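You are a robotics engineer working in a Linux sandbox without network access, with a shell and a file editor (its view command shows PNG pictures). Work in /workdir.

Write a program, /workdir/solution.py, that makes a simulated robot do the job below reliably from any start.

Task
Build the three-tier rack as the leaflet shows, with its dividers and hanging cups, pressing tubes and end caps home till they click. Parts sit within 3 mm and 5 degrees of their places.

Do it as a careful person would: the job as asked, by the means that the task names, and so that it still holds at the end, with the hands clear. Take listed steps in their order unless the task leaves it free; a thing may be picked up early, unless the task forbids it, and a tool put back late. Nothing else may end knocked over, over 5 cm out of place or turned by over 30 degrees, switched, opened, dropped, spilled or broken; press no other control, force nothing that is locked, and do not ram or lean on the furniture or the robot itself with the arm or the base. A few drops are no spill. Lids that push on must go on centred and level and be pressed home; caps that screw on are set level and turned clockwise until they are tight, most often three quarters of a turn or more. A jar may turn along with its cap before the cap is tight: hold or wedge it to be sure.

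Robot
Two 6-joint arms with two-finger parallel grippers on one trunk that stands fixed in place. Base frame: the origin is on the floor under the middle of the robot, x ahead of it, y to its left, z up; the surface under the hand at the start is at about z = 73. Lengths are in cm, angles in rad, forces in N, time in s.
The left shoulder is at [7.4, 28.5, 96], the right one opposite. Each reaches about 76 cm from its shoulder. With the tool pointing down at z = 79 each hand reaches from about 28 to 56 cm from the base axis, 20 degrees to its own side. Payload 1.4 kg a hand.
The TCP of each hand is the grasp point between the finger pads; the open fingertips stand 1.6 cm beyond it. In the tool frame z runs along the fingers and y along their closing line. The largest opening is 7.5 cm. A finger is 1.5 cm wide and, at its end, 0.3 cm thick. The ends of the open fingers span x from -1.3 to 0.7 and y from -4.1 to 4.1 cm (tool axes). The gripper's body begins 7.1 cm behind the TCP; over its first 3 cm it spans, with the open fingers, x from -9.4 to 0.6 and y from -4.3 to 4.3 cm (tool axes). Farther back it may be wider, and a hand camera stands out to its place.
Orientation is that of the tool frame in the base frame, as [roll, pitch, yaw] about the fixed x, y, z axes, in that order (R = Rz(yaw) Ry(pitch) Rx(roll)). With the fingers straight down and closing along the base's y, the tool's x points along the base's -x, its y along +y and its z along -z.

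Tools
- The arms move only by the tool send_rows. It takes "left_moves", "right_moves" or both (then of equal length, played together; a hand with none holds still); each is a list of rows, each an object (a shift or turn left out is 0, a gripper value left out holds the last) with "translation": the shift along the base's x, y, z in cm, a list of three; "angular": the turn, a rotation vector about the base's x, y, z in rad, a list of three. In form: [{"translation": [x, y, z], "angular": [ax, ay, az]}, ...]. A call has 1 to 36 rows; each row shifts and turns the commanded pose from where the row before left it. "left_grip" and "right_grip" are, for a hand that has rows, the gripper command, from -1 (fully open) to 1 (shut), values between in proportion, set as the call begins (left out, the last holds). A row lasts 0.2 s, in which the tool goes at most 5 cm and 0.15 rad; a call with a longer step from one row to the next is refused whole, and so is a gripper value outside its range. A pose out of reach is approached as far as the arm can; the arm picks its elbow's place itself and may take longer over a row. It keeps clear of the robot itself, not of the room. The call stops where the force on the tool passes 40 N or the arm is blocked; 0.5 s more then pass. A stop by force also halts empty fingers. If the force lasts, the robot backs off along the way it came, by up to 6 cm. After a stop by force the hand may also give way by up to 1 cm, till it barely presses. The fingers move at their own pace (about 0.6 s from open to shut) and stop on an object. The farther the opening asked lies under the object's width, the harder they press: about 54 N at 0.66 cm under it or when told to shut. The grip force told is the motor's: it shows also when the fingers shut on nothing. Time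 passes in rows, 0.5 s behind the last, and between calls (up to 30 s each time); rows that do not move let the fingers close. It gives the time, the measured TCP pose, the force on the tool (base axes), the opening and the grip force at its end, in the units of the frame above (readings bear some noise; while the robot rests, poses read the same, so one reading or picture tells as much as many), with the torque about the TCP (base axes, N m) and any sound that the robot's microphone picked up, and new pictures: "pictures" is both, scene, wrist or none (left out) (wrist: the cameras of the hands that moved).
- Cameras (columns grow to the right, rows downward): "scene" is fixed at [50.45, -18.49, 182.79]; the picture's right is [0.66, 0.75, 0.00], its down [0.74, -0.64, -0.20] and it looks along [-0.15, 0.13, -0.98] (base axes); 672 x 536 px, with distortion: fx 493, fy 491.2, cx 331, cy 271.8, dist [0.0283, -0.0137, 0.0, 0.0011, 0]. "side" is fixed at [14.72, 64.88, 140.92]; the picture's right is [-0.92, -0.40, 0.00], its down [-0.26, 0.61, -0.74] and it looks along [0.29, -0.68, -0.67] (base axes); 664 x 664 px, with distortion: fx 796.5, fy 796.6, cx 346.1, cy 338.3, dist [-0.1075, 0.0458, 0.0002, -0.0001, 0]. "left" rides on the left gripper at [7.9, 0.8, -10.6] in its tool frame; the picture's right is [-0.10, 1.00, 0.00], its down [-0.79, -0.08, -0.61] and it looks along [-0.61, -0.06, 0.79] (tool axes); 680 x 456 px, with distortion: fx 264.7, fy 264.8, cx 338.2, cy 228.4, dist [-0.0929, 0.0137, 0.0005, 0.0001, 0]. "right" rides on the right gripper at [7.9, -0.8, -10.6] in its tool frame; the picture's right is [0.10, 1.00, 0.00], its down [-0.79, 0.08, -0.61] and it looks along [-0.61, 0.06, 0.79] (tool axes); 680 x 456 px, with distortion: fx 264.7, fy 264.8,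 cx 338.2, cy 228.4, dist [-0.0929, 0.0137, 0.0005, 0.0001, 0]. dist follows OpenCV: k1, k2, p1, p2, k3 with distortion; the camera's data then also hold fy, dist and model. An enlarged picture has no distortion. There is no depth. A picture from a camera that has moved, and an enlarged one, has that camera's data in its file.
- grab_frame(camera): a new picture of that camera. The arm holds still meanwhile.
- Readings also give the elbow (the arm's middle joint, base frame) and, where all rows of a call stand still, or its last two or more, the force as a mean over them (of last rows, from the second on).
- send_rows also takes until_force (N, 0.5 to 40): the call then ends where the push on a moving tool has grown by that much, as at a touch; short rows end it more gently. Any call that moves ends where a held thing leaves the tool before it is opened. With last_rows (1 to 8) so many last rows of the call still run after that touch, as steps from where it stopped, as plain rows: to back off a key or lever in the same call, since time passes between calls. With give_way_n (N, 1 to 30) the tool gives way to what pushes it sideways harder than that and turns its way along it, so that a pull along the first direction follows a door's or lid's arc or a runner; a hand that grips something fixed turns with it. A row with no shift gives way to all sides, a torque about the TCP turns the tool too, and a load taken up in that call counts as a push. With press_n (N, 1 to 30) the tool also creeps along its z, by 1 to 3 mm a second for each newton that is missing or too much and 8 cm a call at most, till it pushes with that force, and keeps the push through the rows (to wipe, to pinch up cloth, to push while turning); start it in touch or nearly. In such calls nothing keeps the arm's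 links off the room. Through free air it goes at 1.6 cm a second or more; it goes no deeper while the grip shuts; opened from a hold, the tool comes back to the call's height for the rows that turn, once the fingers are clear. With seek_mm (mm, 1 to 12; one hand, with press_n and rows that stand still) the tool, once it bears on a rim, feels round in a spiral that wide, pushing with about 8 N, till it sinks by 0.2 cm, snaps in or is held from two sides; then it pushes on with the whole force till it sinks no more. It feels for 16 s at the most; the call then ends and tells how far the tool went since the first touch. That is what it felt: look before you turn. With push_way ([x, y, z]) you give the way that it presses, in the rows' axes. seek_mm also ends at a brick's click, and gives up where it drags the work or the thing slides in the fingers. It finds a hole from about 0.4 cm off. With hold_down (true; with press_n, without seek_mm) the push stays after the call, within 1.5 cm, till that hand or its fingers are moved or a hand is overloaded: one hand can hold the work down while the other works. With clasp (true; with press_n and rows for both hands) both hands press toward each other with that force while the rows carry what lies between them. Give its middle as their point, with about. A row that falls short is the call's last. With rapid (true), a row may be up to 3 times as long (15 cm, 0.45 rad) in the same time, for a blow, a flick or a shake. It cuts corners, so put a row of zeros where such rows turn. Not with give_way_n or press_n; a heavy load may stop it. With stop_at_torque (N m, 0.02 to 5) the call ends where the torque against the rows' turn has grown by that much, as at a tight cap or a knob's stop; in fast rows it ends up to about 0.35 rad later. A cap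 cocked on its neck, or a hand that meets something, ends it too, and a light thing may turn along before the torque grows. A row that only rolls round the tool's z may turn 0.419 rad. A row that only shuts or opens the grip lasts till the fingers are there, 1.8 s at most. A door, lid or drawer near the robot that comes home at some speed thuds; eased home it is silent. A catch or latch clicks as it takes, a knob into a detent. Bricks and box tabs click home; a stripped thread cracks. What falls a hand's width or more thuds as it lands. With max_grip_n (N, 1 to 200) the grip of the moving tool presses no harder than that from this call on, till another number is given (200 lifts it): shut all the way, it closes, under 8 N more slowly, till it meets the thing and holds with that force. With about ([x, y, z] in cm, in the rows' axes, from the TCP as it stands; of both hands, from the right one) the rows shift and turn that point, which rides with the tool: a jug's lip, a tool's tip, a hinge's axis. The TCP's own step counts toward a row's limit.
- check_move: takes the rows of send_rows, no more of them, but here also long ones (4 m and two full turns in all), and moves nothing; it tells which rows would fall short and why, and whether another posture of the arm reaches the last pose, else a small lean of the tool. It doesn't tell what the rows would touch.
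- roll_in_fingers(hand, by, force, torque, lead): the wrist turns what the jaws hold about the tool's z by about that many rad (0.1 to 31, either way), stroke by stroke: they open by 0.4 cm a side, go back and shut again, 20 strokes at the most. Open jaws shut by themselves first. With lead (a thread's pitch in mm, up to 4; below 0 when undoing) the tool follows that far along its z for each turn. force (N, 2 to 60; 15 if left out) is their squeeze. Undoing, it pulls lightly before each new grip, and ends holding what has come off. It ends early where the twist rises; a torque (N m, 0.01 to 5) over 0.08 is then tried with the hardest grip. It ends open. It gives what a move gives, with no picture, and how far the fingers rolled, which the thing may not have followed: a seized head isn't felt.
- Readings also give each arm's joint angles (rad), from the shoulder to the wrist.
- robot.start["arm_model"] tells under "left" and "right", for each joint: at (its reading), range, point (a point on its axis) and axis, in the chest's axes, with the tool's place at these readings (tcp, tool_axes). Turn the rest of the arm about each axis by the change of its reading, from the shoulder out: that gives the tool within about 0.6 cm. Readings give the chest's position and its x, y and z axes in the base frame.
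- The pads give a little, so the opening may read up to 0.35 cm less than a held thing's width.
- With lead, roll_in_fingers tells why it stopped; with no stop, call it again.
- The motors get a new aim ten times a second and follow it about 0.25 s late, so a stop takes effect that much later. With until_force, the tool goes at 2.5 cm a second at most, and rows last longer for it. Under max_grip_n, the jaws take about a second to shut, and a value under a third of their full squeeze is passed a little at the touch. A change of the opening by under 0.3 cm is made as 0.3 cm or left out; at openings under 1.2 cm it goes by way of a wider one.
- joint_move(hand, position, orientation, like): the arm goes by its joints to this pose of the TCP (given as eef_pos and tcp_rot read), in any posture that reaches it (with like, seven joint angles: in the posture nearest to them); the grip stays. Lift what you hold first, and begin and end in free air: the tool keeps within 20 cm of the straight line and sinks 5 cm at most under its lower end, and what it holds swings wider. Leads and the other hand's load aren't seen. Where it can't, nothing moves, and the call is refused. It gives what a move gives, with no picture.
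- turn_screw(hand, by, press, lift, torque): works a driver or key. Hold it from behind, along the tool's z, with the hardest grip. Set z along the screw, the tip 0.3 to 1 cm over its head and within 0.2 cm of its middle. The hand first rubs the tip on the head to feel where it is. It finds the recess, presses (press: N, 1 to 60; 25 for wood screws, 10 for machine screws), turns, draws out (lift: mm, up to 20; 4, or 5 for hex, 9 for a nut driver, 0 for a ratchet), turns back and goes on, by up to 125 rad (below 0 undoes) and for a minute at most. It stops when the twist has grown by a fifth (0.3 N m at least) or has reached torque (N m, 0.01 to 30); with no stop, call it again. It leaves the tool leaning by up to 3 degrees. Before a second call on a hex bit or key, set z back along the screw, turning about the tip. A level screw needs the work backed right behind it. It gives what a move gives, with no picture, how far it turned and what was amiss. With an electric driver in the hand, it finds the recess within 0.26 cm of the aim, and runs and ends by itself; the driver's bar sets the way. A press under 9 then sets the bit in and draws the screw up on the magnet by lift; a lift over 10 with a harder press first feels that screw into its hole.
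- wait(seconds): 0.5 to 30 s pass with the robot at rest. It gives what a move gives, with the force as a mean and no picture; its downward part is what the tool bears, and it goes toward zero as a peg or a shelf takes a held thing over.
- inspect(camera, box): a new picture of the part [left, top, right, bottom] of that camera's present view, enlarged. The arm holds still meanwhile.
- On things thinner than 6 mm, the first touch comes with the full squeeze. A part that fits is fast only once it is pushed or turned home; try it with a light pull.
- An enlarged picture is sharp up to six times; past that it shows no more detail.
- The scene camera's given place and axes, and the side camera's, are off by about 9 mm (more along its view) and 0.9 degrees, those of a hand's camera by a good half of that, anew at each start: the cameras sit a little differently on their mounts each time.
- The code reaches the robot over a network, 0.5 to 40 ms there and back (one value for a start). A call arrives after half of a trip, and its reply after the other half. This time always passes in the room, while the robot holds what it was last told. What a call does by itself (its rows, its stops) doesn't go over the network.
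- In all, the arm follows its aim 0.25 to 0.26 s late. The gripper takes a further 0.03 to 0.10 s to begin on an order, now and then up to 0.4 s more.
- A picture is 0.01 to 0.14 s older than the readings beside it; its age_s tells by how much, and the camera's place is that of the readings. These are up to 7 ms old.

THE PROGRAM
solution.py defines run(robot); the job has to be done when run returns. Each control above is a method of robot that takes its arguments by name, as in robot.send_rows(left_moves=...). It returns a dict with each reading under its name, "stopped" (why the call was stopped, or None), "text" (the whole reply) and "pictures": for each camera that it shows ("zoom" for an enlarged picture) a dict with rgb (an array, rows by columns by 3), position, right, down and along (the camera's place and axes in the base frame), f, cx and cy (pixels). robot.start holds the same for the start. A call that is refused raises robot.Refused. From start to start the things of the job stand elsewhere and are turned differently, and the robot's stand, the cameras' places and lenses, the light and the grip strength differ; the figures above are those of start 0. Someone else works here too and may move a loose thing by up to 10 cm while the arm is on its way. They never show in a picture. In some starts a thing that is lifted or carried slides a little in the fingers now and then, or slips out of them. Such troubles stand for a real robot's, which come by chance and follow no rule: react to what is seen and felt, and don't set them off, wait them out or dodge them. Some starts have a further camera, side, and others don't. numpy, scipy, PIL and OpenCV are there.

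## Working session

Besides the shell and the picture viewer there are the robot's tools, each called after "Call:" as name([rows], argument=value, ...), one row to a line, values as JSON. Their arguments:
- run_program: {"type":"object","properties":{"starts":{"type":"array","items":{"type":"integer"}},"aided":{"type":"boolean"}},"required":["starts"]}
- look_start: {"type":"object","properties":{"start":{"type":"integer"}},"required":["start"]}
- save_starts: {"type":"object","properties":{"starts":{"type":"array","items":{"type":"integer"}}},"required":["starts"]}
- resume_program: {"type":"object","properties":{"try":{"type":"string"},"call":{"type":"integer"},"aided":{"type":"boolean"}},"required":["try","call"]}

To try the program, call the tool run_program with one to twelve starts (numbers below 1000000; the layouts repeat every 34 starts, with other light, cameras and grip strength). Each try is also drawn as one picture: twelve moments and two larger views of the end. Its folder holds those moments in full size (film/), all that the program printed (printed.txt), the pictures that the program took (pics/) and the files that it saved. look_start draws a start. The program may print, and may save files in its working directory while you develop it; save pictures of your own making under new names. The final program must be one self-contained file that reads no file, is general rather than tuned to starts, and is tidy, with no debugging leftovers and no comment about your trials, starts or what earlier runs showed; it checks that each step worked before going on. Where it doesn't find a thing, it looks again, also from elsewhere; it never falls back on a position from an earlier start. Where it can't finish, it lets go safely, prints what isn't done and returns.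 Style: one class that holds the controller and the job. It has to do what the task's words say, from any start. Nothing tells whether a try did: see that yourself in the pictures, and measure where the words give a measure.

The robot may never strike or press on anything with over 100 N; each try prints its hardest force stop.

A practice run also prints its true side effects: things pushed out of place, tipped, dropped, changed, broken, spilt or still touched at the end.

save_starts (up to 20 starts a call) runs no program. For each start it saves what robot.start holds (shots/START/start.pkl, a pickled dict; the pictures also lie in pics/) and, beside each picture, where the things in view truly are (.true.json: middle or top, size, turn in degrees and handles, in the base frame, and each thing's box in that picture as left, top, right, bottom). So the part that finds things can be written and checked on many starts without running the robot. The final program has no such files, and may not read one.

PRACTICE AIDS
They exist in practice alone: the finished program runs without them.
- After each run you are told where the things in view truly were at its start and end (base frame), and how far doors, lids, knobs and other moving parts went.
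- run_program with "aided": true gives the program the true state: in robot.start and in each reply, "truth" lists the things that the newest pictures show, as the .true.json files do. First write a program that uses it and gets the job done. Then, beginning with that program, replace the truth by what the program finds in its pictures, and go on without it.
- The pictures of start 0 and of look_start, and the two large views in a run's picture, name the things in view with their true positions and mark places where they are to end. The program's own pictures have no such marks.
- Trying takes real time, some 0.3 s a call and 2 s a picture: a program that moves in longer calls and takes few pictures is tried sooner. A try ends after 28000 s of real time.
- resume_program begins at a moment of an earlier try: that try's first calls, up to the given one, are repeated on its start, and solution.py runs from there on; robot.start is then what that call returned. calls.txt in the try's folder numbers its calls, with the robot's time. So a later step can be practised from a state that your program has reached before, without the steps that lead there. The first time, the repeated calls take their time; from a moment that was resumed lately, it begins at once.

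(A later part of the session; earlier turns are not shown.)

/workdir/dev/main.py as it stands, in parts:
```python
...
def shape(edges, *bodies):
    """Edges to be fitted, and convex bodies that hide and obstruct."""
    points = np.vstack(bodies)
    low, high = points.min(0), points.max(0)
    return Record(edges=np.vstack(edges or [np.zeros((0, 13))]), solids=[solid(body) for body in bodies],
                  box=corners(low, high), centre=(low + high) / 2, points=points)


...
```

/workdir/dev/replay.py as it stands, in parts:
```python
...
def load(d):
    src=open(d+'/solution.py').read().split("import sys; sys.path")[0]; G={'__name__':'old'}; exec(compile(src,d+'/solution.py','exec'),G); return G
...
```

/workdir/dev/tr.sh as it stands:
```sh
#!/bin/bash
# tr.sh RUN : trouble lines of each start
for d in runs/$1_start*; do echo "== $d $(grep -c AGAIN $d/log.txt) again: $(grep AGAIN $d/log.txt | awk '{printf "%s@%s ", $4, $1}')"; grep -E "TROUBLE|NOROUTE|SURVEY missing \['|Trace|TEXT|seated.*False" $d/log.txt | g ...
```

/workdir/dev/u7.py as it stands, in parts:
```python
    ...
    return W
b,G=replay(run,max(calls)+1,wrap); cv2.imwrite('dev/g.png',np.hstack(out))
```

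Call:
run_program(starts=[1,8,12,13,20,21,24,25,27,30,31,33])

```text
start 1: the program ran to its end; ended at 1117 s after 783 calls; force stops 0; side effects: none; picture: runs/021_start1/film.png
truly, at the start (base frame, cm): cream rack tray middle [46.5, 3.0, 75.4], turned 78.0 degrees; green rack tray middle [26.5, 28.0, 75.4], turned -90.0 degrees; pink rack tray middle [27.8, -25.1, 75.4], turned -66.0 degrees; yellow tray divider middle [40.5, 34.9, 76.2], turned -90.0 degrees; yellow tray divider middle [40.5, 30.3, 76.2], turned -90.0 degrees; yellow tray divider middle [40.5, 25.7, 76.2], turned -90.0 degrees; yellow tray divider middle [40.5, 21.1, 76.2], turned -90.0 degrees; purple hanging cup middle [26.3, 11.5, 76.0], turned -85.0 degrees; purple hanging cup middle [29.8, -0.3, 76.0], turned 84.0 degrees; long white tube middle [51.0, 34.9, 80.2], turned -90.0 degrees; long white tube middle [51.0, 30.3, 80.2], turned -90.0 degrees; long white tube middle [51.0, 25.7, 80.2], turned -90.0 degrees; long white tube middle [51.0, 21.1, 80.2], turned -90.0 degrees; short blue tube middle [51.0, -23.1, 79.0], turned -90.0 degrees; short blue tube middle [51.0, -27.7, 79.0], turned -90.0 degrees; short blue tube middle [51.0, -32.3, 79.0], turned -90.0 degrees
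truly, at the end (base frame, cm): cream rack tray middle [33.0, 0.0, 75.4], turned 91.0 degrees; green rack tray middle [33.0, 0.0, 89.0], turned 91.0 degrees; pink rack tray middle [33.0, 0.0, 100.1], turned -89.0 degrees; yellow tray divider middle [33.1, 0.0, 100.7], turned -89.0 degrees; yellow tray divider middle [33.1, 0.0, 89.6], turned -89.0 degrees; yellow tray divider middle [33.1, -2.8, 76.0], turned -89.0 degrees; yellow tray divider middle [33.0, 2.7, 76.0], turned -89.0 degrees; purple hanging cup middle [26.2, -4.1, 99.7], turned -89.0 degrees; purple hanging cup middle [26.1, 3.9, 99.7], turned -89.0 degrees; long white tube middle [28.9, 8.9, 82.1], turned -179.0 degrees; long white tube middle [36.9, 9.0, 82.1], turned 106.0 degrees; long white tube middle [29.2, -9.0, 82.1], turned -105.0 degrees; long white tube middle [37.2, -8.9, 82.1], turned -74.0 degrees; short blue tube middle [36.9, 9.0, 94.4], turned 31.0 degrees; short blue tube middle [28.9, 8.9, 94.4], turned 15.0 degrees; short blue tube middle [37.1, -8.9, 94.4], turned -14.0 degrees

start 8: the program ran to its end; ended at 1064 s after 745 calls; force stops 0; side effects: none; picture: runs/021_start8/film.png
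truly, at the start (base frame, cm): cream rack tray middle [44.9, 4.9, 75.4], turned -90.0 degrees; green rack tray middle [30.1, 36.4, 75.4], turned 76.0 degrees; pink rack tray middle [30.3, -29.3, 75.4], turned 85.0 degrees; yellow tray divider middle [45.4, 40.8, 76.2], turned -90.0 degrees; yellow tray divider middle [45.4, 36.2, 76.2], turned -90.0 degrees; yellow tray divider middle [45.4, 31.6, 76.2], turned -90.0 degrees; yellow tray divider middle [45.4, 27.0, 76.2], turned -90.0 degrees; purple hanging cup middle [31.9, 13.8, 76.0], turned 75.0 degrees; purple hanging cup middle [25.3, -2.3, 76.0], turned -15.0 degrees; long white tube middle [55.9, 40.8, 80.2], turned -90.0 degrees; long white tube middle [55.9, 36.2, 80.2], turned -90.0 degrees; long white tube middle [55.9, 31.6, 80.2], turned -90.0 degrees; long white tube middle [55.9, 27.0, 80.2], turned -90.0 degrees; short blue tube middle [55.9, -17.2, 79.0], turned -90.0 degrees; short blue tube middle [55.9, -21.8, 79.0], turned -90.0 degrees; short blue tube middle [55.9, -26.4, 79.0], turned -90.0 degrees
truly, at the end (base frame, cm): cream rack tray middle [34.2, -0.9, 75.4], turned -90.0 degrees; green rack tray middle [34.2, -0.9, 89.0], turned 90.0 degrees; pink rack tray middle [34.2, -0.9, 100.1], turned 90.0 degrees; yellow tray divider middle [34.2, -0.9, 100.7], turned -90.0 degrees; yellow tray divider middle [34.2, -0.8, 89.6], turned -90.0 degrees; yellow tray divider middle [34.2, -3.6, 76.0], turned -90.0 degrees; yellow tray divider middle [34.1, 1.8, 76.0], turned -90.0 degrees; purple hanging cup middle [27.3, -4.8, 99.7], turned -90.0 degrees; purple hanging cup middle [27.2, 3.1, 99.7], turned -90.0 degrees; long white tube middle [30.1, 8.0, 82.1], turned 180.0 degrees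; long white tube middle [38.1, 8.1, 82.1], turned 120.0 degrees; long white tube middle [30.2, -9.9, 82.1], turned 120.0 degrees; long white tube middle [38.2, -9.8, 82.1], turned 120.0 degrees; short blue tube middle [38.1, 8.1, 94.4], turned 0.0 degrees; short blue tube middle [30.1, 8.1, 94.4], turned 0.0 degrees; short blue tube middle [38.2, -9.8, 94.4], turned -30.0 degrees

start 12: the program ran to its end; ended at 1061 s after 751 calls; force stops 0; side effects: none; picture: runs/021_start12/film.png
truly, at the start (base frame, cm): cream rack tray middle [43.5, 2.6, 75.4], turned 141.0 degrees; green rack tray middle [26.5, 28.0, 75.4], turned -90.0 degrees; pink rack tray middle [26.3, -25.6, 75.4], turned 79.0 degrees; yellow tray divider middle [40.5, 34.9, 76.2], turned -90.0 degrees; yellow tray divider middle [40.5, 30.3, 76.2], turned -90.0 degrees; yellow tray divider middle [40.5, 25.7, 76.2], turned -90.0 degrees; yellow tray divider middle [40.5, 21.1, 76.2], turned -90.0 degrees; purple hanging cup middle [23.3, 10.9, 76.0], turned 109.0 degrees; purple hanging cup middle [27.0, -1.9, 76.0], turned 75.0 degrees; long white tube middle [51.0, 34.9, 80.2], turned -90.0 degrees; long white tube middle [51.0, 30.3, 80.2], turned -90.0 degrees; long white tube middle [51.0, 25.7, 80.2], turned -90.0 degrees; long white tube middle [51.0, 21.1, 80.2], turned -90.0 degrees; short blue tube middle [51.0, -23.1, 79.0], turned -90.0 degrees; short blue tube middle [51.0, -27.7, 79.0], turned -90.0 degrees; short blue tube middle [51.0, -32.3, 79.0], turned -90.0 degrees
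truly, at the end (base frame, cm): cream rack tray middle [33.4, -0.7, 75.4], turned 91.0 degrees; green rack tray middle [33.4, -0.7, 89.0], turned 91.0 degrees; pink rack tray middle [33.4, -0.7, 100.1], turned 91.0 degrees; yellow tray divider middle [33.5, -0.7, 100.7], turned -89.0 degrees; yellow tray divider middle [33.5, -0.7, 89.6], turned -89.0 degrees; yellow tray divider middle [33.3, 2.0, 76.0], turned -89.0 degrees; yellow tray divider middle [33.5, -3.4, 76.0], turned -89.0 degrees; purple hanging cup middle [26.7, -4.9, 99.7], turned -89.0 degrees; purple hanging cup middle [26.5, 3.1, 99.7], turned -89.0 degrees; long white tube middle [29.2, 8.2, 82.1], turned 151.0 degrees; long white tube middle [37.2, 8.3, 82.1], turned 91.0 degrees; long white tube middle [29.6, -9.7, 82.1], turned -119.0 degrees; long white tube middle [37.6, -9.6, 82.1], turned -59.0 degrees; short blue tube middle [37.2, 8.3, 94.4], turned 31.0 degrees; short blue tube middle [29.2, 8.1, 94.4], turned 17.0 degrees; short blue tube middle [37.6, -9.6, 94.4], turned -14.0 degrees

start 13: the program ran to its end; ended at 1080 s after 757 calls; force stops 0; side effects: none; picture: runs/021_start13/film.png
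truly, at the start (base frame, cm): cream rack tray middle [36.5, -5.2, 75.4], turned -4.0 degrees; green rack tray middle [31.8, 23.9, 75.4], turned -91.0 degrees; pink rack tray middle [29.8, -39.7, 75.4], turned 108.0 degrees; yellow tray divider middle [45.9, 30.7, 76.2], turned -91.0 degrees; yellow tray divider middle [45.9, 26.1, 76.2], turned -91.0 degrees; yellow tray divider middle [45.8, 21.5, 76.2], turned -91.0 degrees; yellow tray divider middle [45.8, 16.9, 76.2], turned -91.0 degrees; purple hanging cup middle [42.8, 9.5, 76.0], turned 144.0 degrees; purple hanging cup middle [32.1, -15.5, 76.0], turned 1.0 degrees; long white tube middle [56.4, 30.6, 80.2], turned -91.0 degrees; long white tube middle [56.4, 26.0, 80.2], turned -91.0 degrees; long white tube middle [56.3, 21.4, 80.2], turned -91.0 degrees; long white tube middle [56.3, 16.8, 80.2], turned -91.0 degrees; short blue tube middle [55.8, -27.4, 79.0], turned -91.0 degrees; short blue tube middle [55.7, -32.0, 79.0], turned -91.0 degrees; short blue tube middle [55.7, -36.6, 79.0], turned -91.0 degrees
truly, at the end (base frame, cm): cream rack tray middle [34.0, -0.1, 75.4], turned 91.0 degrees; green rack tray middle [34.1, -0.1, 89.0], turned -89.0 degrees; pink rack tray middle [34.1, -0.1, 100.1], turned 91.0 degrees; yellow tray divider middle [34.1, -0.1, 100.7], turned -89.0 degrees; yellow tray divider middle [34.1, -0.1, 89.6], turned -89.0 degrees; yellow tray divider middle [34.1, -2.9, 76.0], turned -89.0 degrees; yellow tray divider middle [34.0, 2.5, 76.0], turned -89.0 degrees; purple hanging cup middle [27.3, -4.1, 99.7], turned -89.0 degrees; purple hanging cup middle [27.1, 3.8, 99.7], turned -89.0 degrees; long white tube middle [29.8, 8.7, 82.1], turned -178.0 degrees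; long white tube middle [37.8, 8.9, 82.1], turned 121.0 degrees; long white tube middle [30.2, -9.2, 82.1], turned 136.0 degrees; long white tube middle [38.2, -9.0, 82.1], turned 137.0 degrees; short blue tube middle [37.9, 8.9, 94.4], turned 16.0 degrees; short blue tube middle [29.9, 8.7, 94.4], turned 18.0 degrees; short blue tube middle [38.3, -9.0, 94.4], turned -14.0 degrees

start 20: the program ran to its end; ended at 1180 s after 847 calls; force stops 0; side effects: none; picture: runs/021_start20/film.png
truly, at the start (base frame, cm): cream rack tray middle [45.0, 10.6, 75.4], turned -162.0 degrees; green rack tray middle [23.7, 35.5, 75.4], turned -83.0 degrees; pink rack tray middle [26.4, -28.2, 75.4], turned -74.0 degrees; yellow tray divider middle [40.5, 39.9, 76.2], turned -90.0 degrees; yellow tray divider middle [40.5, 35.3, 76.2], turned -90.0 degrees; yellow tray divider middle [40.5, 30.7, 76.2], turned -90.0 degrees; yellow tray divider middle [40.5, 26.1, 76.2], turned -90.0 degrees; purple hanging cup middle [26.0, 12.7, 76.0], turned 116.0 degrees; purple hanging cup middle [23.0, 4.9, 76.0], turned 99.0 degrees; long white tube middle [51.0, 39.9, 80.2], turned -90.0 degrees; long white tube middle [51.0, 35.3, 80.2], turned -90.0 degrees; long white tube middle [51.0, 30.7, 80.2], turned -90.0 degrees; long white tube middle [51.0, 26.1, 80.2], turned -90.0 degrees; short blue tube middle [51.0, -18.1, 79.0], turned -90.0 degrees; short blue tube middle [51.0, -22.7, 79.0], turned -90.0 degrees; short blue tube middle [51.0, -27.3, 79.0], turned -90.0 degrees
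truly, at the end (base frame, cm): cream rack tray middle [33.5, -0.6, 75.4], turned 90.0 degrees; green rack tray middle [33.5, -0.6, 89.0], turned 90.0 degrees; pink rack tray middle [33.5, -0.6, 100.1], turned 90.0 degrees; yellow tray divider middle [33.6, -0.6, 100.7], turned -89.0 degrees; yellow tray divider middle [33.5, -0.5, 89.6], turned -90.0 degrees; yellow tray divider middle [33.5, 2.1, 76.0], turned -90.0 degrees; yellow tray divider middle [33.5, -3.3, 76.0], turned -90.0 degrees; purple hanging cup middle [26.6, -4.7, 99.7], turned -90.0 degrees; purple hanging cup middle [26.6, 3.2, 99.7], turned -90.0 degrees; long white tube middle [29.4, 8.4, 82.1], turned 150.0 degrees; long white tube middle [37.4, 8.4, 82.1], turned 89.0 degrees; long white tube middle [29.5, -9.5, 82.1], turned 90.0 degrees; long white tube middle [37.5, -9.5, 82.1], turned -74.0 degrees; short blue tube middle [37.4, 8.4, 94.4], turned -30.0 degrees; short blue tube middle [29.4, 8.3, 94.4], turned -150.0 degrees; short blue tube middle [37.5, -9.5, 94.4], turned -15.0 degrees

start 21: the program ran to its end; ended at 936 s after 687 calls; force stops 0; side effects: none; picture: runs/021_start21/film.png
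truly, at the start (base frame, cm): cream rack tray middle [46.4, 7.8, 75.4], turned 178.0 degrees; green rack tray middle [24.3, 41.0, 75.4], turned -87.0 degrees; pink rack tray middle [30.0, -35.9, 75.4], turned -96.0 degrees; yellow tray divider middle [40.5, 39.9, 76.2], turned -90.0 degrees; yellow tray divider middle [40.5, 35.3, 76.2], turned -90.0 degrees; yellow tray divider middle [40.5, 30.7, 76.2], turned -90.0 degrees; yellow tray divider middle [40.5, 26.1, 76.2], turned -90.0 degrees; purple hanging cup middle [50.6, 19.9, 76.0], turned -16.0 degrees; purple hanging cup middle [22.5, 2.8, 76.0], turned 72.0 degrees; long white tube middle [51.0, 39.9, 80.2], turned -90.0 degrees; long white tube middle [51.0, 35.3, 80.2], turned -90.0 degrees; long white tube middle [51.0, 30.7, 80.2], turned -90.0 degrees; long white tube middle [51.0, 26.1, 80.2], turned -90.0 degrees; short blue tube middle [51.0, -18.1, 79.0], turned -90.0 degrees; short blue tube middle [51.0, -22.7, 79.0], turned -90.0 degrees; short blue tube middle [51.0, -27.3, 79.0], turned -90.0 degrees
truly, at the end (base frame, cm): cream rack tray middle [33.5, -1.0, 75.4], turned -90.0 degrees; green rack tray middle [33.5, -1.0, 89.0], turned 90.0 degrees; pink rack tray middle [33.5, -1.0, 100.1], turned 90.0 degrees; yellow tray divider middle [33.4, -1.0, 100.7], turned -90.0 degrees; yellow tray divider middle [33.5, -1.0, 89.6], turned -90.0 degrees; yellow tray divider middle [33.5, -3.7, 76.0], turned -90.0 degrees; yellow tray divider middle [33.5, 1.7, 76.0], turned -90.0 degrees; purple hanging cup middle [26.6, 3.1, 99.7], turned -90.0 degrees; purple hanging cup middle [26.6, -4.8, 99.7], turned -90.0 degrees; long white tube middle [29.5, 8.0, 82.1], turned 179.0 degrees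; long white tube middle [37.5, 7.9, 82.1], turned 105.0 degrees; long white tube middle [29.4, -9.9, 82.1], turned 104.0 degrees; long white tube middle [37.4, -10.0, 82.1], turned -60.0 degrees; short blue tube middle [37.5, 7.9, 94.4], turned -31.0 degrees; short blue tube middle [29.5, 8.0, 94.4], turned -150.0 degrees; short blue tube middle [37.4, -10.0, 94.4], turned -16.0 degrees

start 24: the program ran to its end; ended at 1128 s after 803 calls; force stops 0; side effects: none; picture: runs/021_start24/film.png
truly, at the start (base frame, cm): cream rack tray middle [44.7, 21.3, 75.4], turned -176.0 degrees; green rack tray middle [31.1, 44.2, 75.4], turned 105.0 degrees; pink rack tray middle [31.5, -20.0, 75.4], turned -90.0 degrees; yellow tray divider middle [45.5, 44.9, 76.2], turned -90.0 degrees; yellow tray divider middle [45.5, 40.3, 76.2], turned -90.0 degrees; yellow tray divider middle [45.5, 35.7, 76.2], turned -90.0 degrees; yellow tray divider middle [45.5, 31.1, 76.2], turned -90.0 degrees; purple hanging cup middle [25.0, 19.7, 76.0], turned -75.0 degrees; purple hanging cup middle [29.1, 7.1, 76.0], turned 82.0 degrees; long white tube middle [56.0, 44.9, 80.2], turned -90.0 degrees; long white tube middle [56.0, 40.3, 80.2], turned -90.0 degrees; long white tube middle [56.0, 35.7, 80.2], turned -90.0 degrees; long white tube middle [56.0, 31.1, 80.2], turned -90.0 degrees; short blue tube middle [56.0, -13.1, 79.0], turned -90.0 degrees; short blue tube middle [56.0, -17.7, 79.0], turned -90.0 degrees; short blue tube middle [56.0, -22.3, 79.0], turned -90.0 degrees
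truly, at the end (base frame, cm): cream rack tray middle [33.9, 4.5, 75.4], turned 89.0 degrees; green rack tray middle [33.9, 4.5, 89.0], turned 89.0 degrees; pink rack tray middle [33.9, 4.5, 100.1], turned -91.0 degrees; yellow tray divider middle [33.9, 4.6, 100.7], turned -91.0 degrees; yellow tray divider middle [33.9, 4.5, 89.6], turned -91.0 degrees; yellow tray divider middle [34.0, 7.2, 76.0], turned -91.0 degrees; yellow tray divider middle [33.9, 1.7, 76.0], turned -91.0 degrees; purple hanging cup middle [27.0, 0.9, 99.7], turned -91.0 degrees; purple hanging cup middle [27.1, 8.8, 99.7], turned -91.0 degrees; long white tube middle [30.1, 13.5, 82.1], turned 149.0 degrees; long white tube middle [38.1, 13.3, 82.1], turned 89.0 degrees; long white tube middle [29.7, -4.4, 82.1], turned 89.0 degrees; long white tube middle [37.7, -4.6, 82.1], turned 104.0 degrees; short blue tube middle [38.1, 13.4, 94.4], turned -31.0 degrees; short blue tube middle [30.1, 13.5, 94.4], turned -46.0 degrees; short blue tube middle [37.7, -4.5, 94.4], turned -16.0 degrees

start 25: the program ran to its end; ended at 1080 s after 790 calls; force stops 0; side effects: none; picture: runs/021_start25/film.png
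truly, at the start (base frame, cm): cream rack tray middle [42.0, -8.9, 75.4], turned 84.0 degrees; green rack tray middle [31.3, 22.7, 75.4], turned -89.0 degrees; pink rack tray middle [31.0, -43.7, 75.4], turned -62.0 degrees; yellow tray divider middle [45.2, 29.7, 76.2], turned -89.0 degrees; yellow tray divider middle [45.3, 25.1, 76.2], turned -89.0 degrees; yellow tray divider middle [45.3, 20.5, 76.2], turned -89.0 degrees; yellow tray divider middle [45.4, 15.9, 76.2], turned -89.0 degrees; purple hanging cup middle [29.7, 8.1, 76.0], turned 102.0 degrees; purple hanging cup middle [26.5, -7.1, 76.0], turned 44.0 degrees; long white tube middle [55.7, 29.8, 80.2], turned -89.0 degrees; long white tube middle [55.8, 25.2, 80.2], turned -89.0 degrees; long white tube middle [55.8, 20.6, 80.2], turned -89.0 degrees; long white tube middle [55.9, 16.0, 80.2], turned -89.0 degrees; short blue tube middle [56.4, -28.1, 79.0], turned -89.0 degrees; short blue tube middle [56.4, -32.7, 79.0], turned -89.0 degrees; short blue tube middle [56.5, -37.3, 79.0], turned -89.0 degrees
truly, at the end (base frame, cm): cream rack tray middle [34.2, -1.4, 75.4], turned 88.0 degrees; green rack tray middle [34.2, -1.4, 89.0], turned -92.0 degrees; pink rack tray middle [34.2, -1.5, 100.1], turned -92.0 degrees; yellow tray divider middle [34.2, -1.5, 100.7], turned -92.0 degrees; yellow tray divider middle [34.2, -1.4, 89.6], turned -92.0 degrees; yellow tray divider middle [34.3, 1.2, 76.0], turned -92.0 degrees; yellow tray divider middle [34.1, -4.2, 76.0], turned -92.0 degrees; purple hanging cup middle [27.4, 2.6, 99.7], turned -92.0 degrees; purple hanging cup middle [27.2, -5.2, 99.7], turned -92.0 degrees; long white tube middle [30.4, 7.6, 82.1], turned 148.0 degrees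; long white tube middle [38.4, 7.4, 82.1], turned 103.0 degrees; long white tube middle [29.9, -10.3, 82.1], turned 104.0 degrees; long white tube middle [37.9, -10.5, 82.1], turned 118.0 degrees; short blue tube middle [38.4, 7.4, 94.4], turned 13.0 degrees; short blue tube middle [30.4, 7.6, 94.4], turned -3.0 degrees; short blue tube middle [37.9, -10.5, 94.4], turned -16.0 degrees

start 27: the program ran to its end; ended at 994 s after 715 calls; force stops 0; side effects: none; picture: runs/021_start27/film.png
truly, at the start (base frame, cm): cream rack tray middle [50.9, -14.8, 75.4], turned -39.0 degrees; green rack tray middle [35.7, 19.4, 75.4], turned -108.0 degrees; pink rack tray middle [36.9, -45.4, 75.4], turned 86.0 degrees; yellow tray divider middle [52.0, 26.0, 76.2], turned -91.0 degrees; yellow tray divider middle [52.0, 21.4, 76.2], turned -91.0 degrees; yellow tray divider middle [51.9, 16.8, 76.2], turned -91.0 degrees; yellow tray divider middle [51.9, 12.2, 76.2], turned -91.0 degrees; purple hanging cup middle [30.7, -0.1, 76.0], turned -153.0 degrees; purple hanging cup middle [31.7, -16.3, 76.0], turned -101.0 degrees; long white tube middle [62.5, 25.9, 80.2], turned -91.0 degrees; long white tube middle [62.5, 21.3, 80.2], turned -91.0 degrees; long white tube middle [62.4, 16.7, 80.2], turned -91.0 degrees; long white tube middle [62.4, 12.1, 80.2], turned -91.0 degrees; short blue tube middle [61.9, -32.1, 79.0], turned -91.0 degrees; short blue tube middle [61.9, -36.7, 79.0], turned -91.0 degrees; short blue tube middle [61.8, -41.3, 79.0], turned -91.0 degrees
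truly, at the end (base frame, cm): cream rack tray middle [35.8, -5.5, 75.4], turned -88.0 degrees; green rack tray middle [35.8, -5.5, 89.0], turned -88.0 degrees; pink rack tray middle [35.9, -5.5, 100.1], turned 92.0 degrees; yellow tray divider middle [35.9, -5.5, 100.7], turned -88.0 degrees; yellow tray divider middle [35.9, -5.5, 89.6], turned -88.0 degrees; yellow tray divider middle [35.7, -2.9, 76.0], turned -88.0 degrees; yellow tray divider middle [35.9, -8.2, 76.0], turned -88.0 degrees; purple hanging cup middle [29.1, -9.8, 99.7], turned -88.0 degrees; purple hanging cup middle [28.8, -1.8, 99.7], turned -88.0 degrees; long white tube middle [31.5, 3.3, 82.1], turned 168.0 degrees; long white tube middle [39.5, 3.6, 82.1], turned 137.0 degrees; long white tube middle [32.2, -14.6, 82.1], turned 153.0 degrees; long white tube middle [40.2, -14.3, 82.1], turned -177.0 degrees; short blue tube middle [39.5, 3.6, 94.4], turned -28.0 degrees; short blue tube middle [31.5, 3.3, 94.4], turned -42.0 degrees; short blue tube middle [40.2, -14.3, 94.4], turned -73.0 degrees

start 30: the program ran to its end; ended at 1069 s after 803 calls; force stops 0; side effects: none; picture: runs/021_start30/film.png
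truly, at the start (base frame, cm): cream rack tray middle [45.5, -7.4, 75.4], turned -17.0 degrees; green rack tray middle [27.1, 23.9, 75.4], turned 94.0 degrees; pink rack tray middle [28.3, -39.1, 75.4], turned 104.0 degrees; yellow tray divider middle [41.5, 28.9, 76.2], turned -90.0 degrees; yellow tray divider middle [41.5, 24.3, 76.2], turned -90.0 degrees; yellow tray divider middle [41.5, 19.7, 76.2], turned -90.0 degrees; yellow tray divider middle [41.5, 15.1, 76.2], turned -90.0 degrees; purple hanging cup middle [23.2, 4.3, 76.0], turned -2.0 degrees; purple hanging cup middle [27.3, -6.4, 76.0], turned 8.0 degrees; long white tube middle [52.0, 28.9, 80.2], turned -90.0 degrees; long white tube middle [52.0, 24.3, 80.2], turned -90.0 degrees; long white tube middle [52.0, 19.7, 80.2], turned -90.0 degrees; long white tube middle [52.0, 15.1, 80.2], turned -90.0 degrees; short blue tube middle [52.0, -29.1, 79.0], turned -90.0 degrees; short blue tube middle [52.0, -33.7, 79.0], turned -90.0 degrees; short blue tube middle [52.0, -38.3, 79.0], turned -90.0 degrees
truly, at the end (base frame, cm): cream rack tray middle [34.4, -2.2, 75.4], turned 89.0 degrees; green rack tray middle [34.4, -2.2, 89.0], turned 89.0 degrees; pink rack tray middle [34.4, -2.2, 100.1], turned 90.0 degrees; yellow tray divider middle [34.5, -2.2, 100.7], turned -91.0 degrees; yellow tray divider middle [34.4, -2.1, 89.6], turned -91.0 degrees; yellow tray divider middle [34.3, -4.9, 76.0], turned -91.0 degrees; yellow tray divider middle [34.4, 0.5, 76.0], turned -91.0 degrees; purple hanging cup middle [27.6, 1.9, 99.7], turned -90.0 degrees; purple hanging cup middle [27.5, -6.2, 99.7], turned -90.0 degrees; long white tube middle [30.5, 6.8, 82.1], turned 180.0 degrees; long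 white tube middle [38.5, 6.7, 82.1], turned -106.0 degrees; long white tube middle [30.3, -11.1, 82.1], turned -106.0 degrees; long white tube middle [38.3, -11.2, 82.1], turned -60.0 degrees; short blue tube middle [38.5, 6.7, 94.4], turned 30.0 degrees; short blue tube middle [30.5, 6.8, 94.4], turned 15.0 degrees; short blue tube middle [38.3, -11.2, 94.4], turned -15.0 degrees

start 31: the program ran to its end; ended at 1019 s after 737 calls; force stops 0; side effects: none; picture: runs/021_start31/film.png
truly, at the start (base frame, cm): cream rack tray middle [41.4, -8.3, 75.4], turned 46.0 degrees; green rack tray middle [26.5, 23.0, 75.4], turned -90.0 degrees; pink rack tray middle [26.5, -35.0, 75.4], turned -90.0 degrees; yellow tray divider middle [40.5, 29.9, 76.2], turned -90.0 degrees; yellow tray divider middle [40.5, 25.3, 76.2], turned -90.0 degrees; yellow tray divider middle [40.5, 20.7, 76.2], turned -90.0 degrees; yellow tray divider middle [40.5, 16.1, 76.2], turned -90.0 degrees; purple hanging cup middle [53.0, 7.0, 76.0], turned -158.0 degrees; purple hanging cup middle [23.8, -16.9, 76.0], turned -96.0 degrees; long white tube middle [51.0, 29.9, 80.2], turned -90.0 degrees; long white tube middle [51.0, 25.3, 80.2], turned -90.0 degrees; long white tube middle [51.0, 20.7, 80.2], turned -90.0 degrees; long white tube middle [51.0, 16.1, 80.2], turned -90.0 degrees; short blue tube middle [51.0, -28.1, 79.0], turned -90.0 degrees; short blue tube middle [51.0, -32.7, 79.0], turned -90.0 degrees; short blue tube middle [51.0, -37.3, 79.0], turned -90.0 degrees
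truly, at the end (base frame, cm): cream rack tray middle [33.5, -2.0, 75.4], turned 89.0 degrees; green rack tray middle [33.5, -2.0, 89.0], turned -91.0 degrees; pink rack tray middle [33.6, -2.0, 100.1], turned 89.0 degrees; yellow tray divider middle [33.5, -2.0, 100.7], turned -91.0 degrees; yellow tray divider middle [33.5, -2.0, 89.6], turned -91.0 degrees; yellow tray divider middle [33.5, -4.7, 76.0], turned -91.0 degrees; yellow tray divider middle [33.6, 0.7, 76.0], turned -91.0 degrees; purple hanging cup middle [26.7, 2.0, 99.7], turned -91.0 degrees; purple hanging cup middle [26.6, -5.7, 99.7], turned -91.0 degrees; long white tube middle [29.7, 7.0, 82.1], turned 179.0 degrees; long white tube middle [37.7, 6.9, 82.1], turned -106.0 degrees; long white tube middle [29.4, -10.8, 82.1], turned -106.0 degrees; long white tube middle [37.4, -11.0, 82.1], turned -61.0 degrees; short blue tube middle [37.7, 6.9, 94.4], turned 29.0 degrees; short blue tube middle [29.7, 7.1, 94.4], turned 14.0 degrees; short blue tube middle [37.3, -11.0, 94.4], turned -16.0 degrees

start 33: the program ran to its end; ended at 1075 s after 758 calls; force stops 0; side effects: none; picture: runs/021_start33/film.png
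truly, at the start (base frame, cm): cream rack tray middle [53.9, 7.1, 75.4], turned -117.0 degrees; green rack tray middle [32.1, 34.6, 75.4], turned -94.0 degrees; pink rack tray middle [37.4, -29.3, 75.4], turned -94.0 degrees; yellow tray divider middle [50.4, 39.4, 76.2], turned -90.0 degrees; yellow tray divider middle [50.4, 34.8, 76.2], turned -90.0 degrees; yellow tray divider middle [50.4, 30.2, 76.2], turned -90.0 degrees; yellow tray divider middle [50.3, 25.6, 76.2], turned -90.0 degrees; purple hanging cup middle [36.0, 14.2, 76.0], turned -60.0 degrees; purple hanging cup middle [31.8, -0.5, 76.0], turned 42.0 degrees; long white tube middle [60.9, 39.4, 80.2], turned -90.0 degrees; long white tube middle [60.9, 34.8, 80.2], turned -90.0 degrees; long white tube middle [60.9, 30.2, 80.2], turned -90.0 degrees; long white tube middle [60.8, 25.6, 80.2], turned -90.0 degrees; short blue tube middle [60.7, -18.6, 79.0], turned -90.0 degrees; short blue tube middle [60.7, -23.2, 79.0], turned -90.0 degrees; short blue tube middle [60.7, -27.8, 79.0], turned -90.0 degrees
truly, at the end (base frame, cm): cream rack tray middle [35.0, -0.7, 75.4], turned -91.0 degrees; green rack tray middle [35.0, -0.6, 89.0], turned -91.0 degrees; pink rack tray middle [35.0, -0.6, 100.1], turned -91.0 degrees; yellow tray divider middle [35.0, -0.6, 100.7], turned -91.0 degrees; yellow tray divider middle [35.1, -0.6, 89.6], turned -91.0 degrees; yellow tray divider middle [34.9, -3.4, 76.0], turned -91.0 degrees; yellow tray divider middle [35.0, 2.0, 76.0], turned -91.0 degrees; purple hanging cup middle [28.0, -4.6, 99.7], turned -91.0 degrees; purple hanging cup middle [28.2, 3.4, 99.7], turned -91.0 degrees; long white tube middle [31.2, 8.4, 82.1], turned 179.0 degrees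; long white tube middle [39.2, 8.2, 82.1], turned 149.0 degrees; long white tube middle [30.9, -9.5, 82.1], turned 149.0 degrees; long white tube middle [38.9, -9.7, 82.1], turned 148.0 degrees; short blue tube middle [39.2, 8.2, 94.4], turned -76.0 degrees; short blue tube middle [31.2, 8.4, 94.4], turned -31.0 degrees; short blue tube middle [38.8, -9.7, 94.4], turned -61.0 degrees
```

```bash
cd /workdir; dev/tr.sh 021 130 8; for d in runs/021_*; do echo -n "$d snaps $(grep -c 'TEXT heard: snap' $d/log.txt) regrip $(grep -c REGRIP $d/log.txt) $(cat $d/printed.txt | head -c 100); "; done; cp -r dev/src bak/src_021
```

```text
== runs/021_start1 1 again: white@261 
 514   693   NOROUTE left [('arm', 0.98), ('blue tube', 2.46)] [ 1.3  0.9  1.4  0.2  1.4 -0.2] [ 0.7 -0.   1.7  1.   1.1 -0.7] [0.
== runs/021_start12 0 again: 
== runs/021_start13 0 again: 
== runs/021_start20 12 again: divider@129 divider@136 divider@140 divider@148 divider@154 divider@169 divider@176 divider@183 divider@187 divider@194 white@329 divider@614 
  62    82 TROUBLE the cup is not where it was
 155   214 TROUBLE the divider does not go in
 790  1088 TROUBLE the cup does not sit in its place
== runs/021_start21 0 again: 
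== runs/021_start24 0 again: 
  76   101 TROUBLE the cup is not where it was put
 107   148 TROUBLE the fingers do not get to the cap
== runs/021_start25 1 again: blue@470 
 645   848 TROUBLE the cap is not where it was
== runs/021_start27 0 again: 
== runs/021_start30 0 again: 
  63    79   TEXT right hand out of reach, approached as far as the arm can: row 3 (row 3: the arm would meet the robot's body; sh
  63    79 TROUBLE the fingers do not get to the cup
  70    86   TEXT right hand out of reach, approached as far as the arm can: row 4 (row 4: the arm would meet the robot's body; sh
  70    86 TROUBLE the fingers do not get to the cup
  77    93   TEXT right hand out of reach, approached as far as the arm can: row 3 (row 3: the arm would meet the robot's body; sh
  77    93 TROUBLE the fingers do not get to the cup
  81    98 TROUBLE the right arm was stopped (it fell short)
 291   364 TROUBLE the white tube does not show in the fingers
== runs/021_start31 2 again: divider@99 divider@316 
 660   890   TEXT stops so far: 1
== runs/021_start33 0 again: 
  61    83 TROUBLE the cup is not where it was
== runs/021_start8 2 again: white@285 white@297 
 644   901   TEXT heard: pop
 675   953   TEXT stops so far: 1
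runs/021_start1 snaps 12 regrip 0 ; runs/021_start12 snaps 12 regrip 0 ; runs/021_start13 snaps 12 regrip 0 ; runs/021_start20 snaps 12 regrip 0 ; runs/021_start21 snaps 12 regrip 0 ; runs/021_start24 snaps 12 regrip 0 ; runs/021_start25 snaps 12 regrip 0 ; runs/021_start27 snaps 12 regrip 0 ; runs/021_start30 snaps 12 regrip 0 ; runs/021_start31 snaps 11 regrip 0 ; runs/021_start33 snaps 12 regrip 0 ; runs/021_start8 snaps 11 regrip 0 ; 
```

```bash
cd /workdir; python3 - <<'E'
import cv2,glob,numpy as np
ims=[]
for d in sorted(glob.glob('runs/021_*')):
    im=cv2.imread(d+'/film.png'); c=im[600:1000,70:570]; f=sorted(glob.glob(d+'/film/*'))[-1]; im=cv2.imread(f); h,w=im.shape[:2]
    im=cv2.resize(im[h//5:h*4//5,w//4:w*3//4],(400,384)); cv2.putText(im,d[9:],(5,20),0,.6,(0,255,255),1); ims.append(im)
cv2.imwrite('dev/g.png',np.vstack([np.hstack(ims[i:i+4]) for i in (0,4,8)]))
E
```

```text
(no output)
```

View /workdir/dev/g.png

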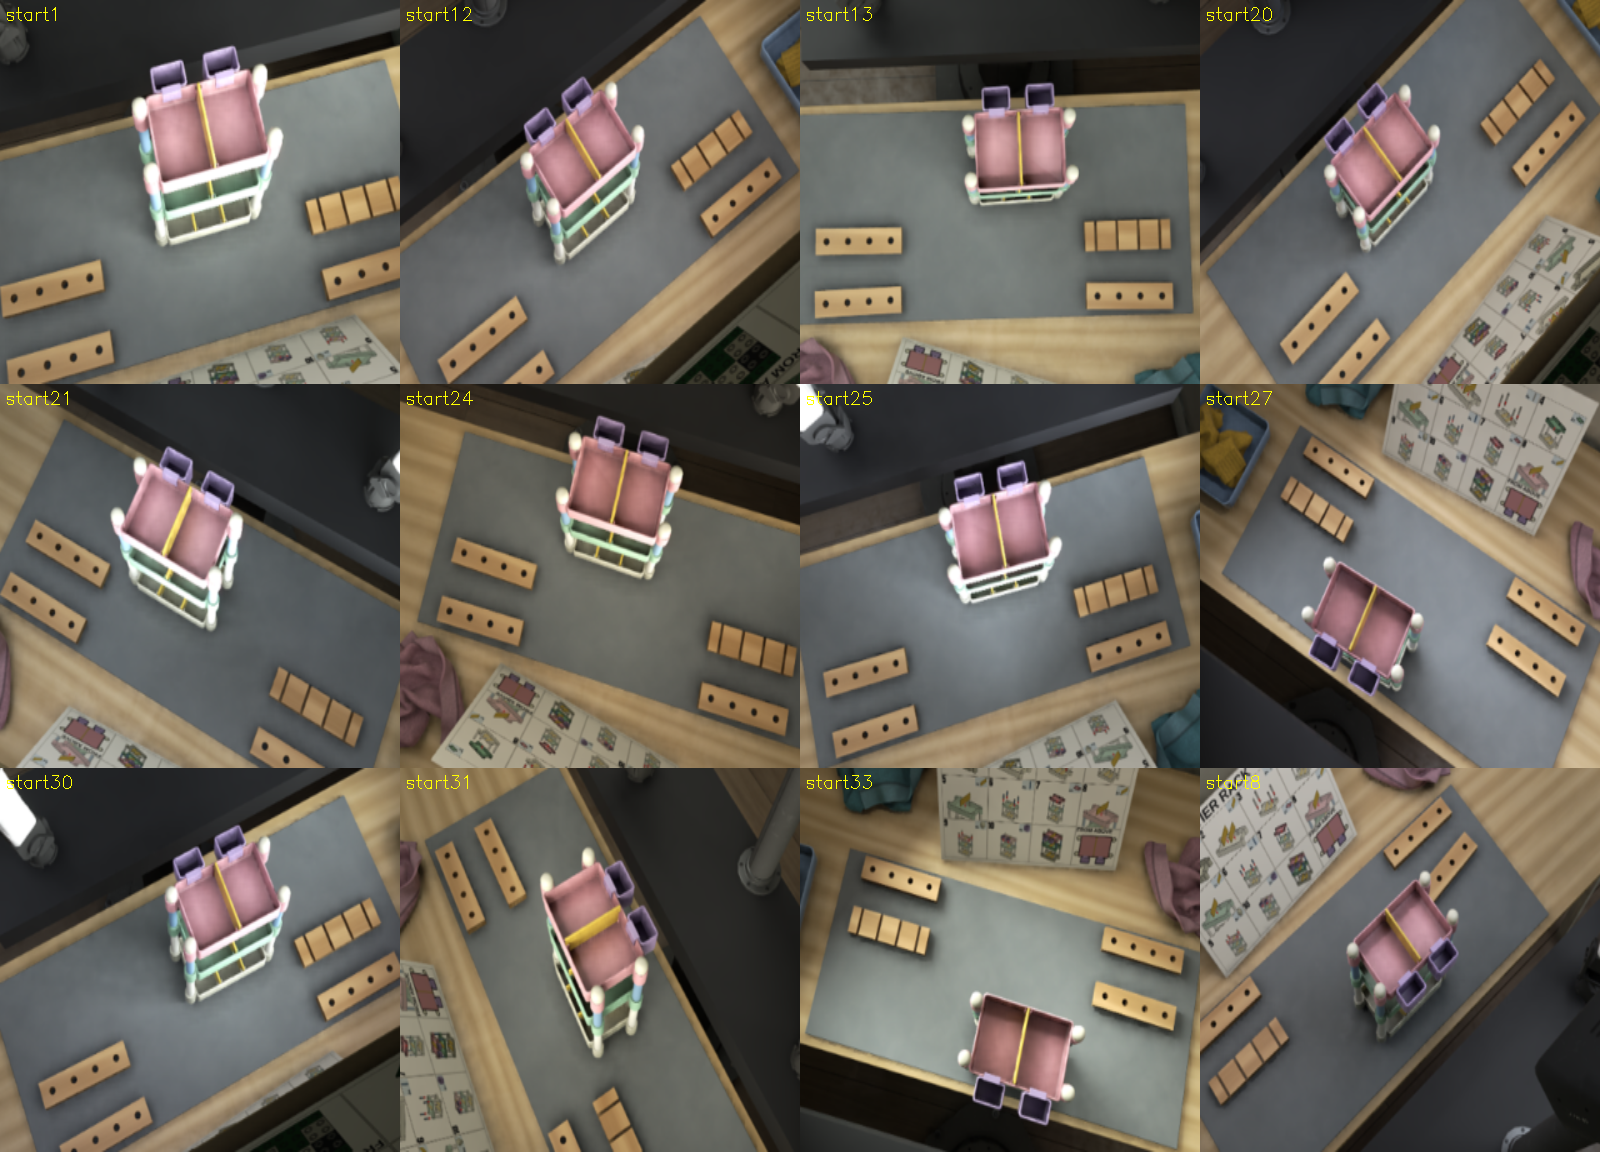

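```bash
cd /workdir; f() { awk -v a=$2 -v b=$3 '$1>=a && $1<=b' runs/021_start$1/log.txt | grep -v "   fit" | cut -c1-${4:-160}; echo; }; f 8 624 650; f 8 668 678; f 31 652 662; grep -h "seated cup" runs/021*/log.txt | cut -c1-70 | awk '{printf "%s %s|", $5,$6$7}'
```

```text
 624   871 INSERT cap right [ 37.922 -11.286 103.16 ] z [-0.     0.755 -0.656] strain 0.084
 627   881   grip left 7.5 -> 7.49 0.1
 632   889   glide right miss [-0.157  0.027  0.048] F [0. 0. 0.] dq [ -3.  11.  -8.   5.  -7. -12.]
 635   890   glide right miss [ 0.135  0.057 -0.073] F [-1.  1.  0.] dq [-2.  5. -7.  1. -0. -4.]
 636   891   glide right miss [ 0.127  0.052 -0.072] F [-1.  1.  1.] dq [-2.  1. -2.  1.  0. -3.]
 637   892   glide right miss [ 0.156 -0.017 -0.071] F [1. 0. 0.] dq [-1. -3.  3.  2.  0. -3.]
 638   893   glide right miss [-0.079  0.023 -0.244] F [1. 0. 0.] dq [-2. -5. -2. -0.  0. -1.]
 639   895   glide right miss [-0.126  0.01  -0.062] F [ 1. -0.  1.] dq [-2. -0. -1. -1.  1. -1.]
 640   896   push 3.0 at [-0.092 -0.017 -0.148] z 103.207 F [ 3. -2.  4.] {}
 641   897   push 5.5 at [-0.078 -0.011 -0.166] z 103.041 F [1. 0. 7.] {}
 642   898   push 8.0 at [-0.06  -0.026 -0.108] z 102.933 F [ 1. -1.  8.] {}
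 643   900   TEXT heard: snap
 643   900   push 10.5 at [-0.054 -0.088 -0.165] z 102.852 F [-1. -0. 10.] {'heard': 'snap'}
 644   901   TEXT heard: pop
 644   901   push 0.0 at [-0.093  0.113  0.227] z 103.243 F [-0. -0.  0.] {'heard': 'pop'}
 645   902   grip right 4.1 -> 4.13 0.1
 646   904   glide right miss [-0.129  0.144 -0.055] F [-1.  1.  0.] dq [ -6.   7.  -8.   8.  -4. -11.]
 646   904 PICK cap right [ 47.431 -37.49   75.343] z [-0.14  -0.102 -0.985] strain 0.0 cost 2.68 w 2.1 to [ 30.208 -10.358 101.732   0.001   0.012   0.53 ]
 646   904   grip right 4.1 -> 4.13 0.0
 650   913   glide right miss [0.055 0.201 0.289] F [ 1.  1. -0.] dq [-3.  6.  2. -6.  4.  1.]

 668   943   glide right miss [-0.024 -0.048 -0.043] F [1. 0. 0.] dq [  2.  -4.   8. -14.   5.   4.]
 669   945   glide right miss [0.009 0.005 0.094] F [-0. -0.  0.] dq [-1. -5.  9. -8.  0.  4.]
 670   946   push 3.0 at [-0.139 -0.041 -0.494] z 102.854 F [0. 1. 3.] {}
 671   947   push 5.5 at [-0.098  0.066 -0.292] z 102.562 F [1. 0. 6.] {}
 672   949   push 8.0 at [-0.136  0.055 -0.428] z 102.427 F [ 1. -1.  8.] {}
 673   950   push 10.5 at [-0.198 -0.039 -0.661] z 102.193 F [1. 0. 8.] {}
 675   953   TEXT stops so far: 1
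 676   954   TEXT stops so far: 1
 676   954   grip right 4.1 -> 4.13 0.0
 677   956   TEXT stops so far: 1
 677   956   glide right miss [0.062 0.031 0.097] F [-0.  0.  0.] dq [ 7.  1. -2.  7. 11.  5.]
 677   956 PICK cup left [27.309 15.58  77.575] z [ 0.093 -0.489 -0.867] strain 0.0 cost 1.096 w 0.25 to [26.901 -5.288 97.154 -0.012  0.008 -1.582]
 678   957   TEXT stops so far: 1
 678   957   grip left 2.25 -> 2.26 0.1

 652   881   glide right miss [-0.05   0.046 -0.097] F [ 0. -1.  0.] dq [-13.  24.   5. -33. -19.  -2.]
 655   883   glide right miss [0.052 0.08  0.482] F [ 0. -0.  2.] dq [-12.  28.   3. -12. -15.  -1.]
 656   885   push 3.0 at [-0.414 -0.171 -0.757] z 102.787 F [1. 2. 1.] {}
 657   886   push 5.5 at [-0.504 -0.055 -0.369] z 102.418 F [1. 1. 4.] {}
 658   888   push 8.0 at [-0.523 -0.05  -0.422] z 102.24 F [1. 0. 7.] {}
 660   890   TEXT stops so far: 1
 661   891   TEXT stops so far: 1
 661   891   grip right 3.0 -> 3.04 0.0
 662   893   TEXT stops so far: 1
 662   893   glide right miss [ 0.076  0.104 -0.147] F [ 1.  1. -1.] dq [-8. -7. -4.  8. -9.  2.]
 662   893 PICK cup left [ 22.017 -15.809  77.451] z [-0.04  -0.499 -0.866] strain 0.0 cost 1.581 w 0.25 to [26.725 -5.471 96.999 -0.008  0.007 -1.567]

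True [-0.0250.031|True [0.0730.027|True [0.1560.01|True [0.046|True [-0.098-0.043|True [-0.012-0.046|True [-0.217-0.034|True [-0.242-0.03|True [-0.219-0.032|True [-0.0550.034|True [-0.0810.019|True [0.1560.016|True [0.028|True [0.2040.013|True [0.1790.039|True [0.158|True [-0.108-0.04|True [0.1010.006|True [0.048|True [0.057|True [0.102|True [-0.137-0.011|True [0.130.023|True [-0.087-0.038|True [0.105|True [0.133|True [0.1090.051|True [0.0230.041|
```

```bash
cd /workdir; cat > dev/sounds.py <<'E'
import pickle,glob,sys,collections
for d in sorted(sum((glob.glob(f'runs/{r}_*') for r in sys.argv[1:]),[])):
    start,log=pickle.load(open(d+'/replies.pkl','rb')); c=collections.Counter(); o=[]
    for n,(nm,k,r) in enumerate(log,1):
        if r.get('heard'):
            c[r['heard']]+=1
            if r['heard']!='snap': o.append(f"{n}:{r['heard']}")
        if r.get('stopped'): o.append(f"{n}:{r['stopped'][8:75]}")
        if nm=='check_move' and 'short' in r['text']: o.append(f"{n}:chk")
    print(d[5:],c['snap'],*o[:7])
E
python3 dev/sounds.py 020 021; grep -h "heard" runs/01[5-9]*/log.txt | grep TEXT | awk '{print $5,$6,$7}' | sort | uniq -c
```

```text
020_start1 11
020_start12 12
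020_start13 11
020_start14 12 278:in row 6 (right hand): the held thing left the tool; the commanded  456:in row 6 (right hand): the held thing left the tool; the commanded 
020_start15 12
020_start4 12
020_start5 12
020_start8 9 520:in row 3 (right hand): the arm was blocked (hand on something outsi 541:in row 3 (right hand): the arm was blocked (hand on something outsi 566:in row 3 (right hand): the arm was blocked (hand on something outsi 589:in row 3 (right hand): the arm was blocked (hand on something outsi 613:in row 3 (right hand): the arm was blocked (hand on something outsi
021_start1 12
021_start12 12
021_start13 12
021_start20 12
021_start21 12
021_start24 12
021_start25 12
021_start27 12
021_start30 12
021_start31 12 659:in row 4 (right hand): the arm was blocked; the commanded pose is n
021_start33 12
021_start8 12 644:pop 674:in row 4 (right hand): the arm was blocked; the commanded pose is n
     61 snap  
```

```bash
cd /workdir; f() { awk -v a=$2 -v b=$3 '$1>=a && $1<=b' runs/$1/log.txt | grep -v "   fit" | cut -c1-${4:-160}; echo; }; f 020_start14 444 462; grep -h -A3 "push.*snap" runs/021*/log.txt | grep "push" | awk '{gsub(/[\[\]]/," "); if($4!=0.0){z=$10; F=$4} else printf "%.2f/%.2f ", $10-z,$8}' | fold -w 200
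```

```text
 444   694   push 10.5 at [-0.135  0.101 -0.135] z 96.573 F [-0. -0. 10.] {}
 445   696   TEXT heard: snap
 445   696   push 13.0 at [-0.175  0.143 -0.249] z 96.459 F [ 0.  0. 12.] {'heard': 'snap'}
 446   697   push 0.0 at [ 0.029  0.007 -0.077] z 96.631 F [ 0.  1. -0.] {}
 447   698   grip right 3.6 -> 3.56 0.1
 448   700   glide right miss [ 0.043  0.045 -0.196] F [2. 1. 0.] dq [ 1. -1. -7.  9.  1.  3.]
 448   700 PICK pink tray right [ 31.893 -47.74   76.376] z [ 0.64  -0.007 -0.768] strain 0.0 cost 0.305 w 0.25 to [33.79  -2.089 98.144 -0.007  0.003 -1.569]
 449   701   grip right 2.25 -> 2.25 0.0
 452   708   glide right miss [-0.101  0.098  0.151] F [-0.  1.  1.] dq [ 5.  9. -6. -2. 11.  1.]
 454   710   glide right miss [ 0.054 -0.041 -0.068] F [0. 1. 1.] dq [ 2.  5. -5.  3.  4. -1.]
 455   711   grip right 0 -> 0.25 59.6
 457   713 TROUBLE the right arm was stopped (stopped in row 6 (right hand): the held thing left the tool; the commanded pose is now the measured one)
 462   726 locate pink tray [ 31.522 -40.473  75.245] 0.878 0.952 [1.816 1.102 0.612 0.298]
 462   726 PICK pink tray right [ 31.482 -47.931  76.382] z [ 0.642 -0.018 -0.767] strain 0.0 cost 0.555 w 0.25 to [33.786 -2.095 98.15  -0.007  0.004 -1.569]

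0.18/0.04 0.23/0.11 0.06/-0.05 0.03/0.03 0.26/0.04 0.20/0.08 0.16/0.03 0.06/0.04 0.34/0.04 0.21/-0.04 0.15/-0.03 0.46/-0.02 0.25/0.09 0.11/0.06 0.15/0.03 0.06/0.05 0.35/-0.02 0.29/0.03 0.15/-0.07 0.08
/-0.01 0.33/-0.05 0.20/-0.06 0.23/-0.04 0.60/-0.04 0.19/0.03 0.29/0.09 0.17/0.02 0.11/0.11 0.32/0.03 0.31/0.07 0.18/0.18 0.11/0.03 0.57/0.14 0.35/0.14 0.30/0.02 0.26/0.04 0.38/0.23 0.17/0.12 0.18/-0.1
4 0.09/0.06 0.46/0.01 0.18/-0.01 0.18/0.00 0.17/-0.04 0.33/-0.03 0.27/0.05 0.35/0.08 0.49/0.18 0.15/0.02 0.16/0.11 0.21/0.05 0.09/0.05 0.22/-0.00 0.17/0.14 0.20/0.02 0.06/-0.05 0.32/0.04 0.23/-0.01 0.
22/-0.01 0.24/0.03 0.13/-0.04 0.18/0.08 0.08/0.02 0.15/0.05 0.26/0.11 0.21/0.16 0.23/0.04 0.09/0.01 0.40/0.07 0.30/0.13 0.23/0.07 0.19/0.03 0.29/-0.12 0.22/-0.03 0.10/-0.13 0.09/-0.06 0.25/0.06 0.25/0
.15 0.13/0.11 0.08/-0.01 0.38/0.05 0.21/0.09 0.41/0.06 0.24/0.00 0.43/0.01 0.18/0.03 0.07/-0.12 0.13/-0.10 0.24/-0.10 0.22/-0.04 0.15/-0.05 0.10/-0.08 0.46/-0.02 0.28/-0.00 0.29/-0.07 0.86/0.10 0.49/-
0.24 0.14/0.03 0.19/-0.05 0.11/0.11 0.30/-0.01 0.16/0.03 0.21/0.03 0.14/0.04 0.38/0.04 0.27/0.04 0.29/0.11 0.69/0.06 0.15/0.04 0.18/0.01 0.16/-0.02 0.12/0.12 0.23/0.09 0.26/0.16 0.15/0.12 0.08/0.02 0.
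34/0.10 0.22/0.15 0.15/0.04 0.28/0.10 0.23/0.11 0.11/0.03 0.11/0.08 0.22/-0.06 0.12/-0.02 0.17/-0.03 0.09/-0.01 0.40/-0.06 0.15/-0.03 0.19/-0.03 0.20/-0.03 0.24/0.18 0.24/0.18 0.19/0.06 0.13/0.05 0.28
/-0.06 0.33/-0.04 0.15/-0.06 0.09/-0.08 0.48/-0.01 0.30/0.02 0.39/0.23 
```

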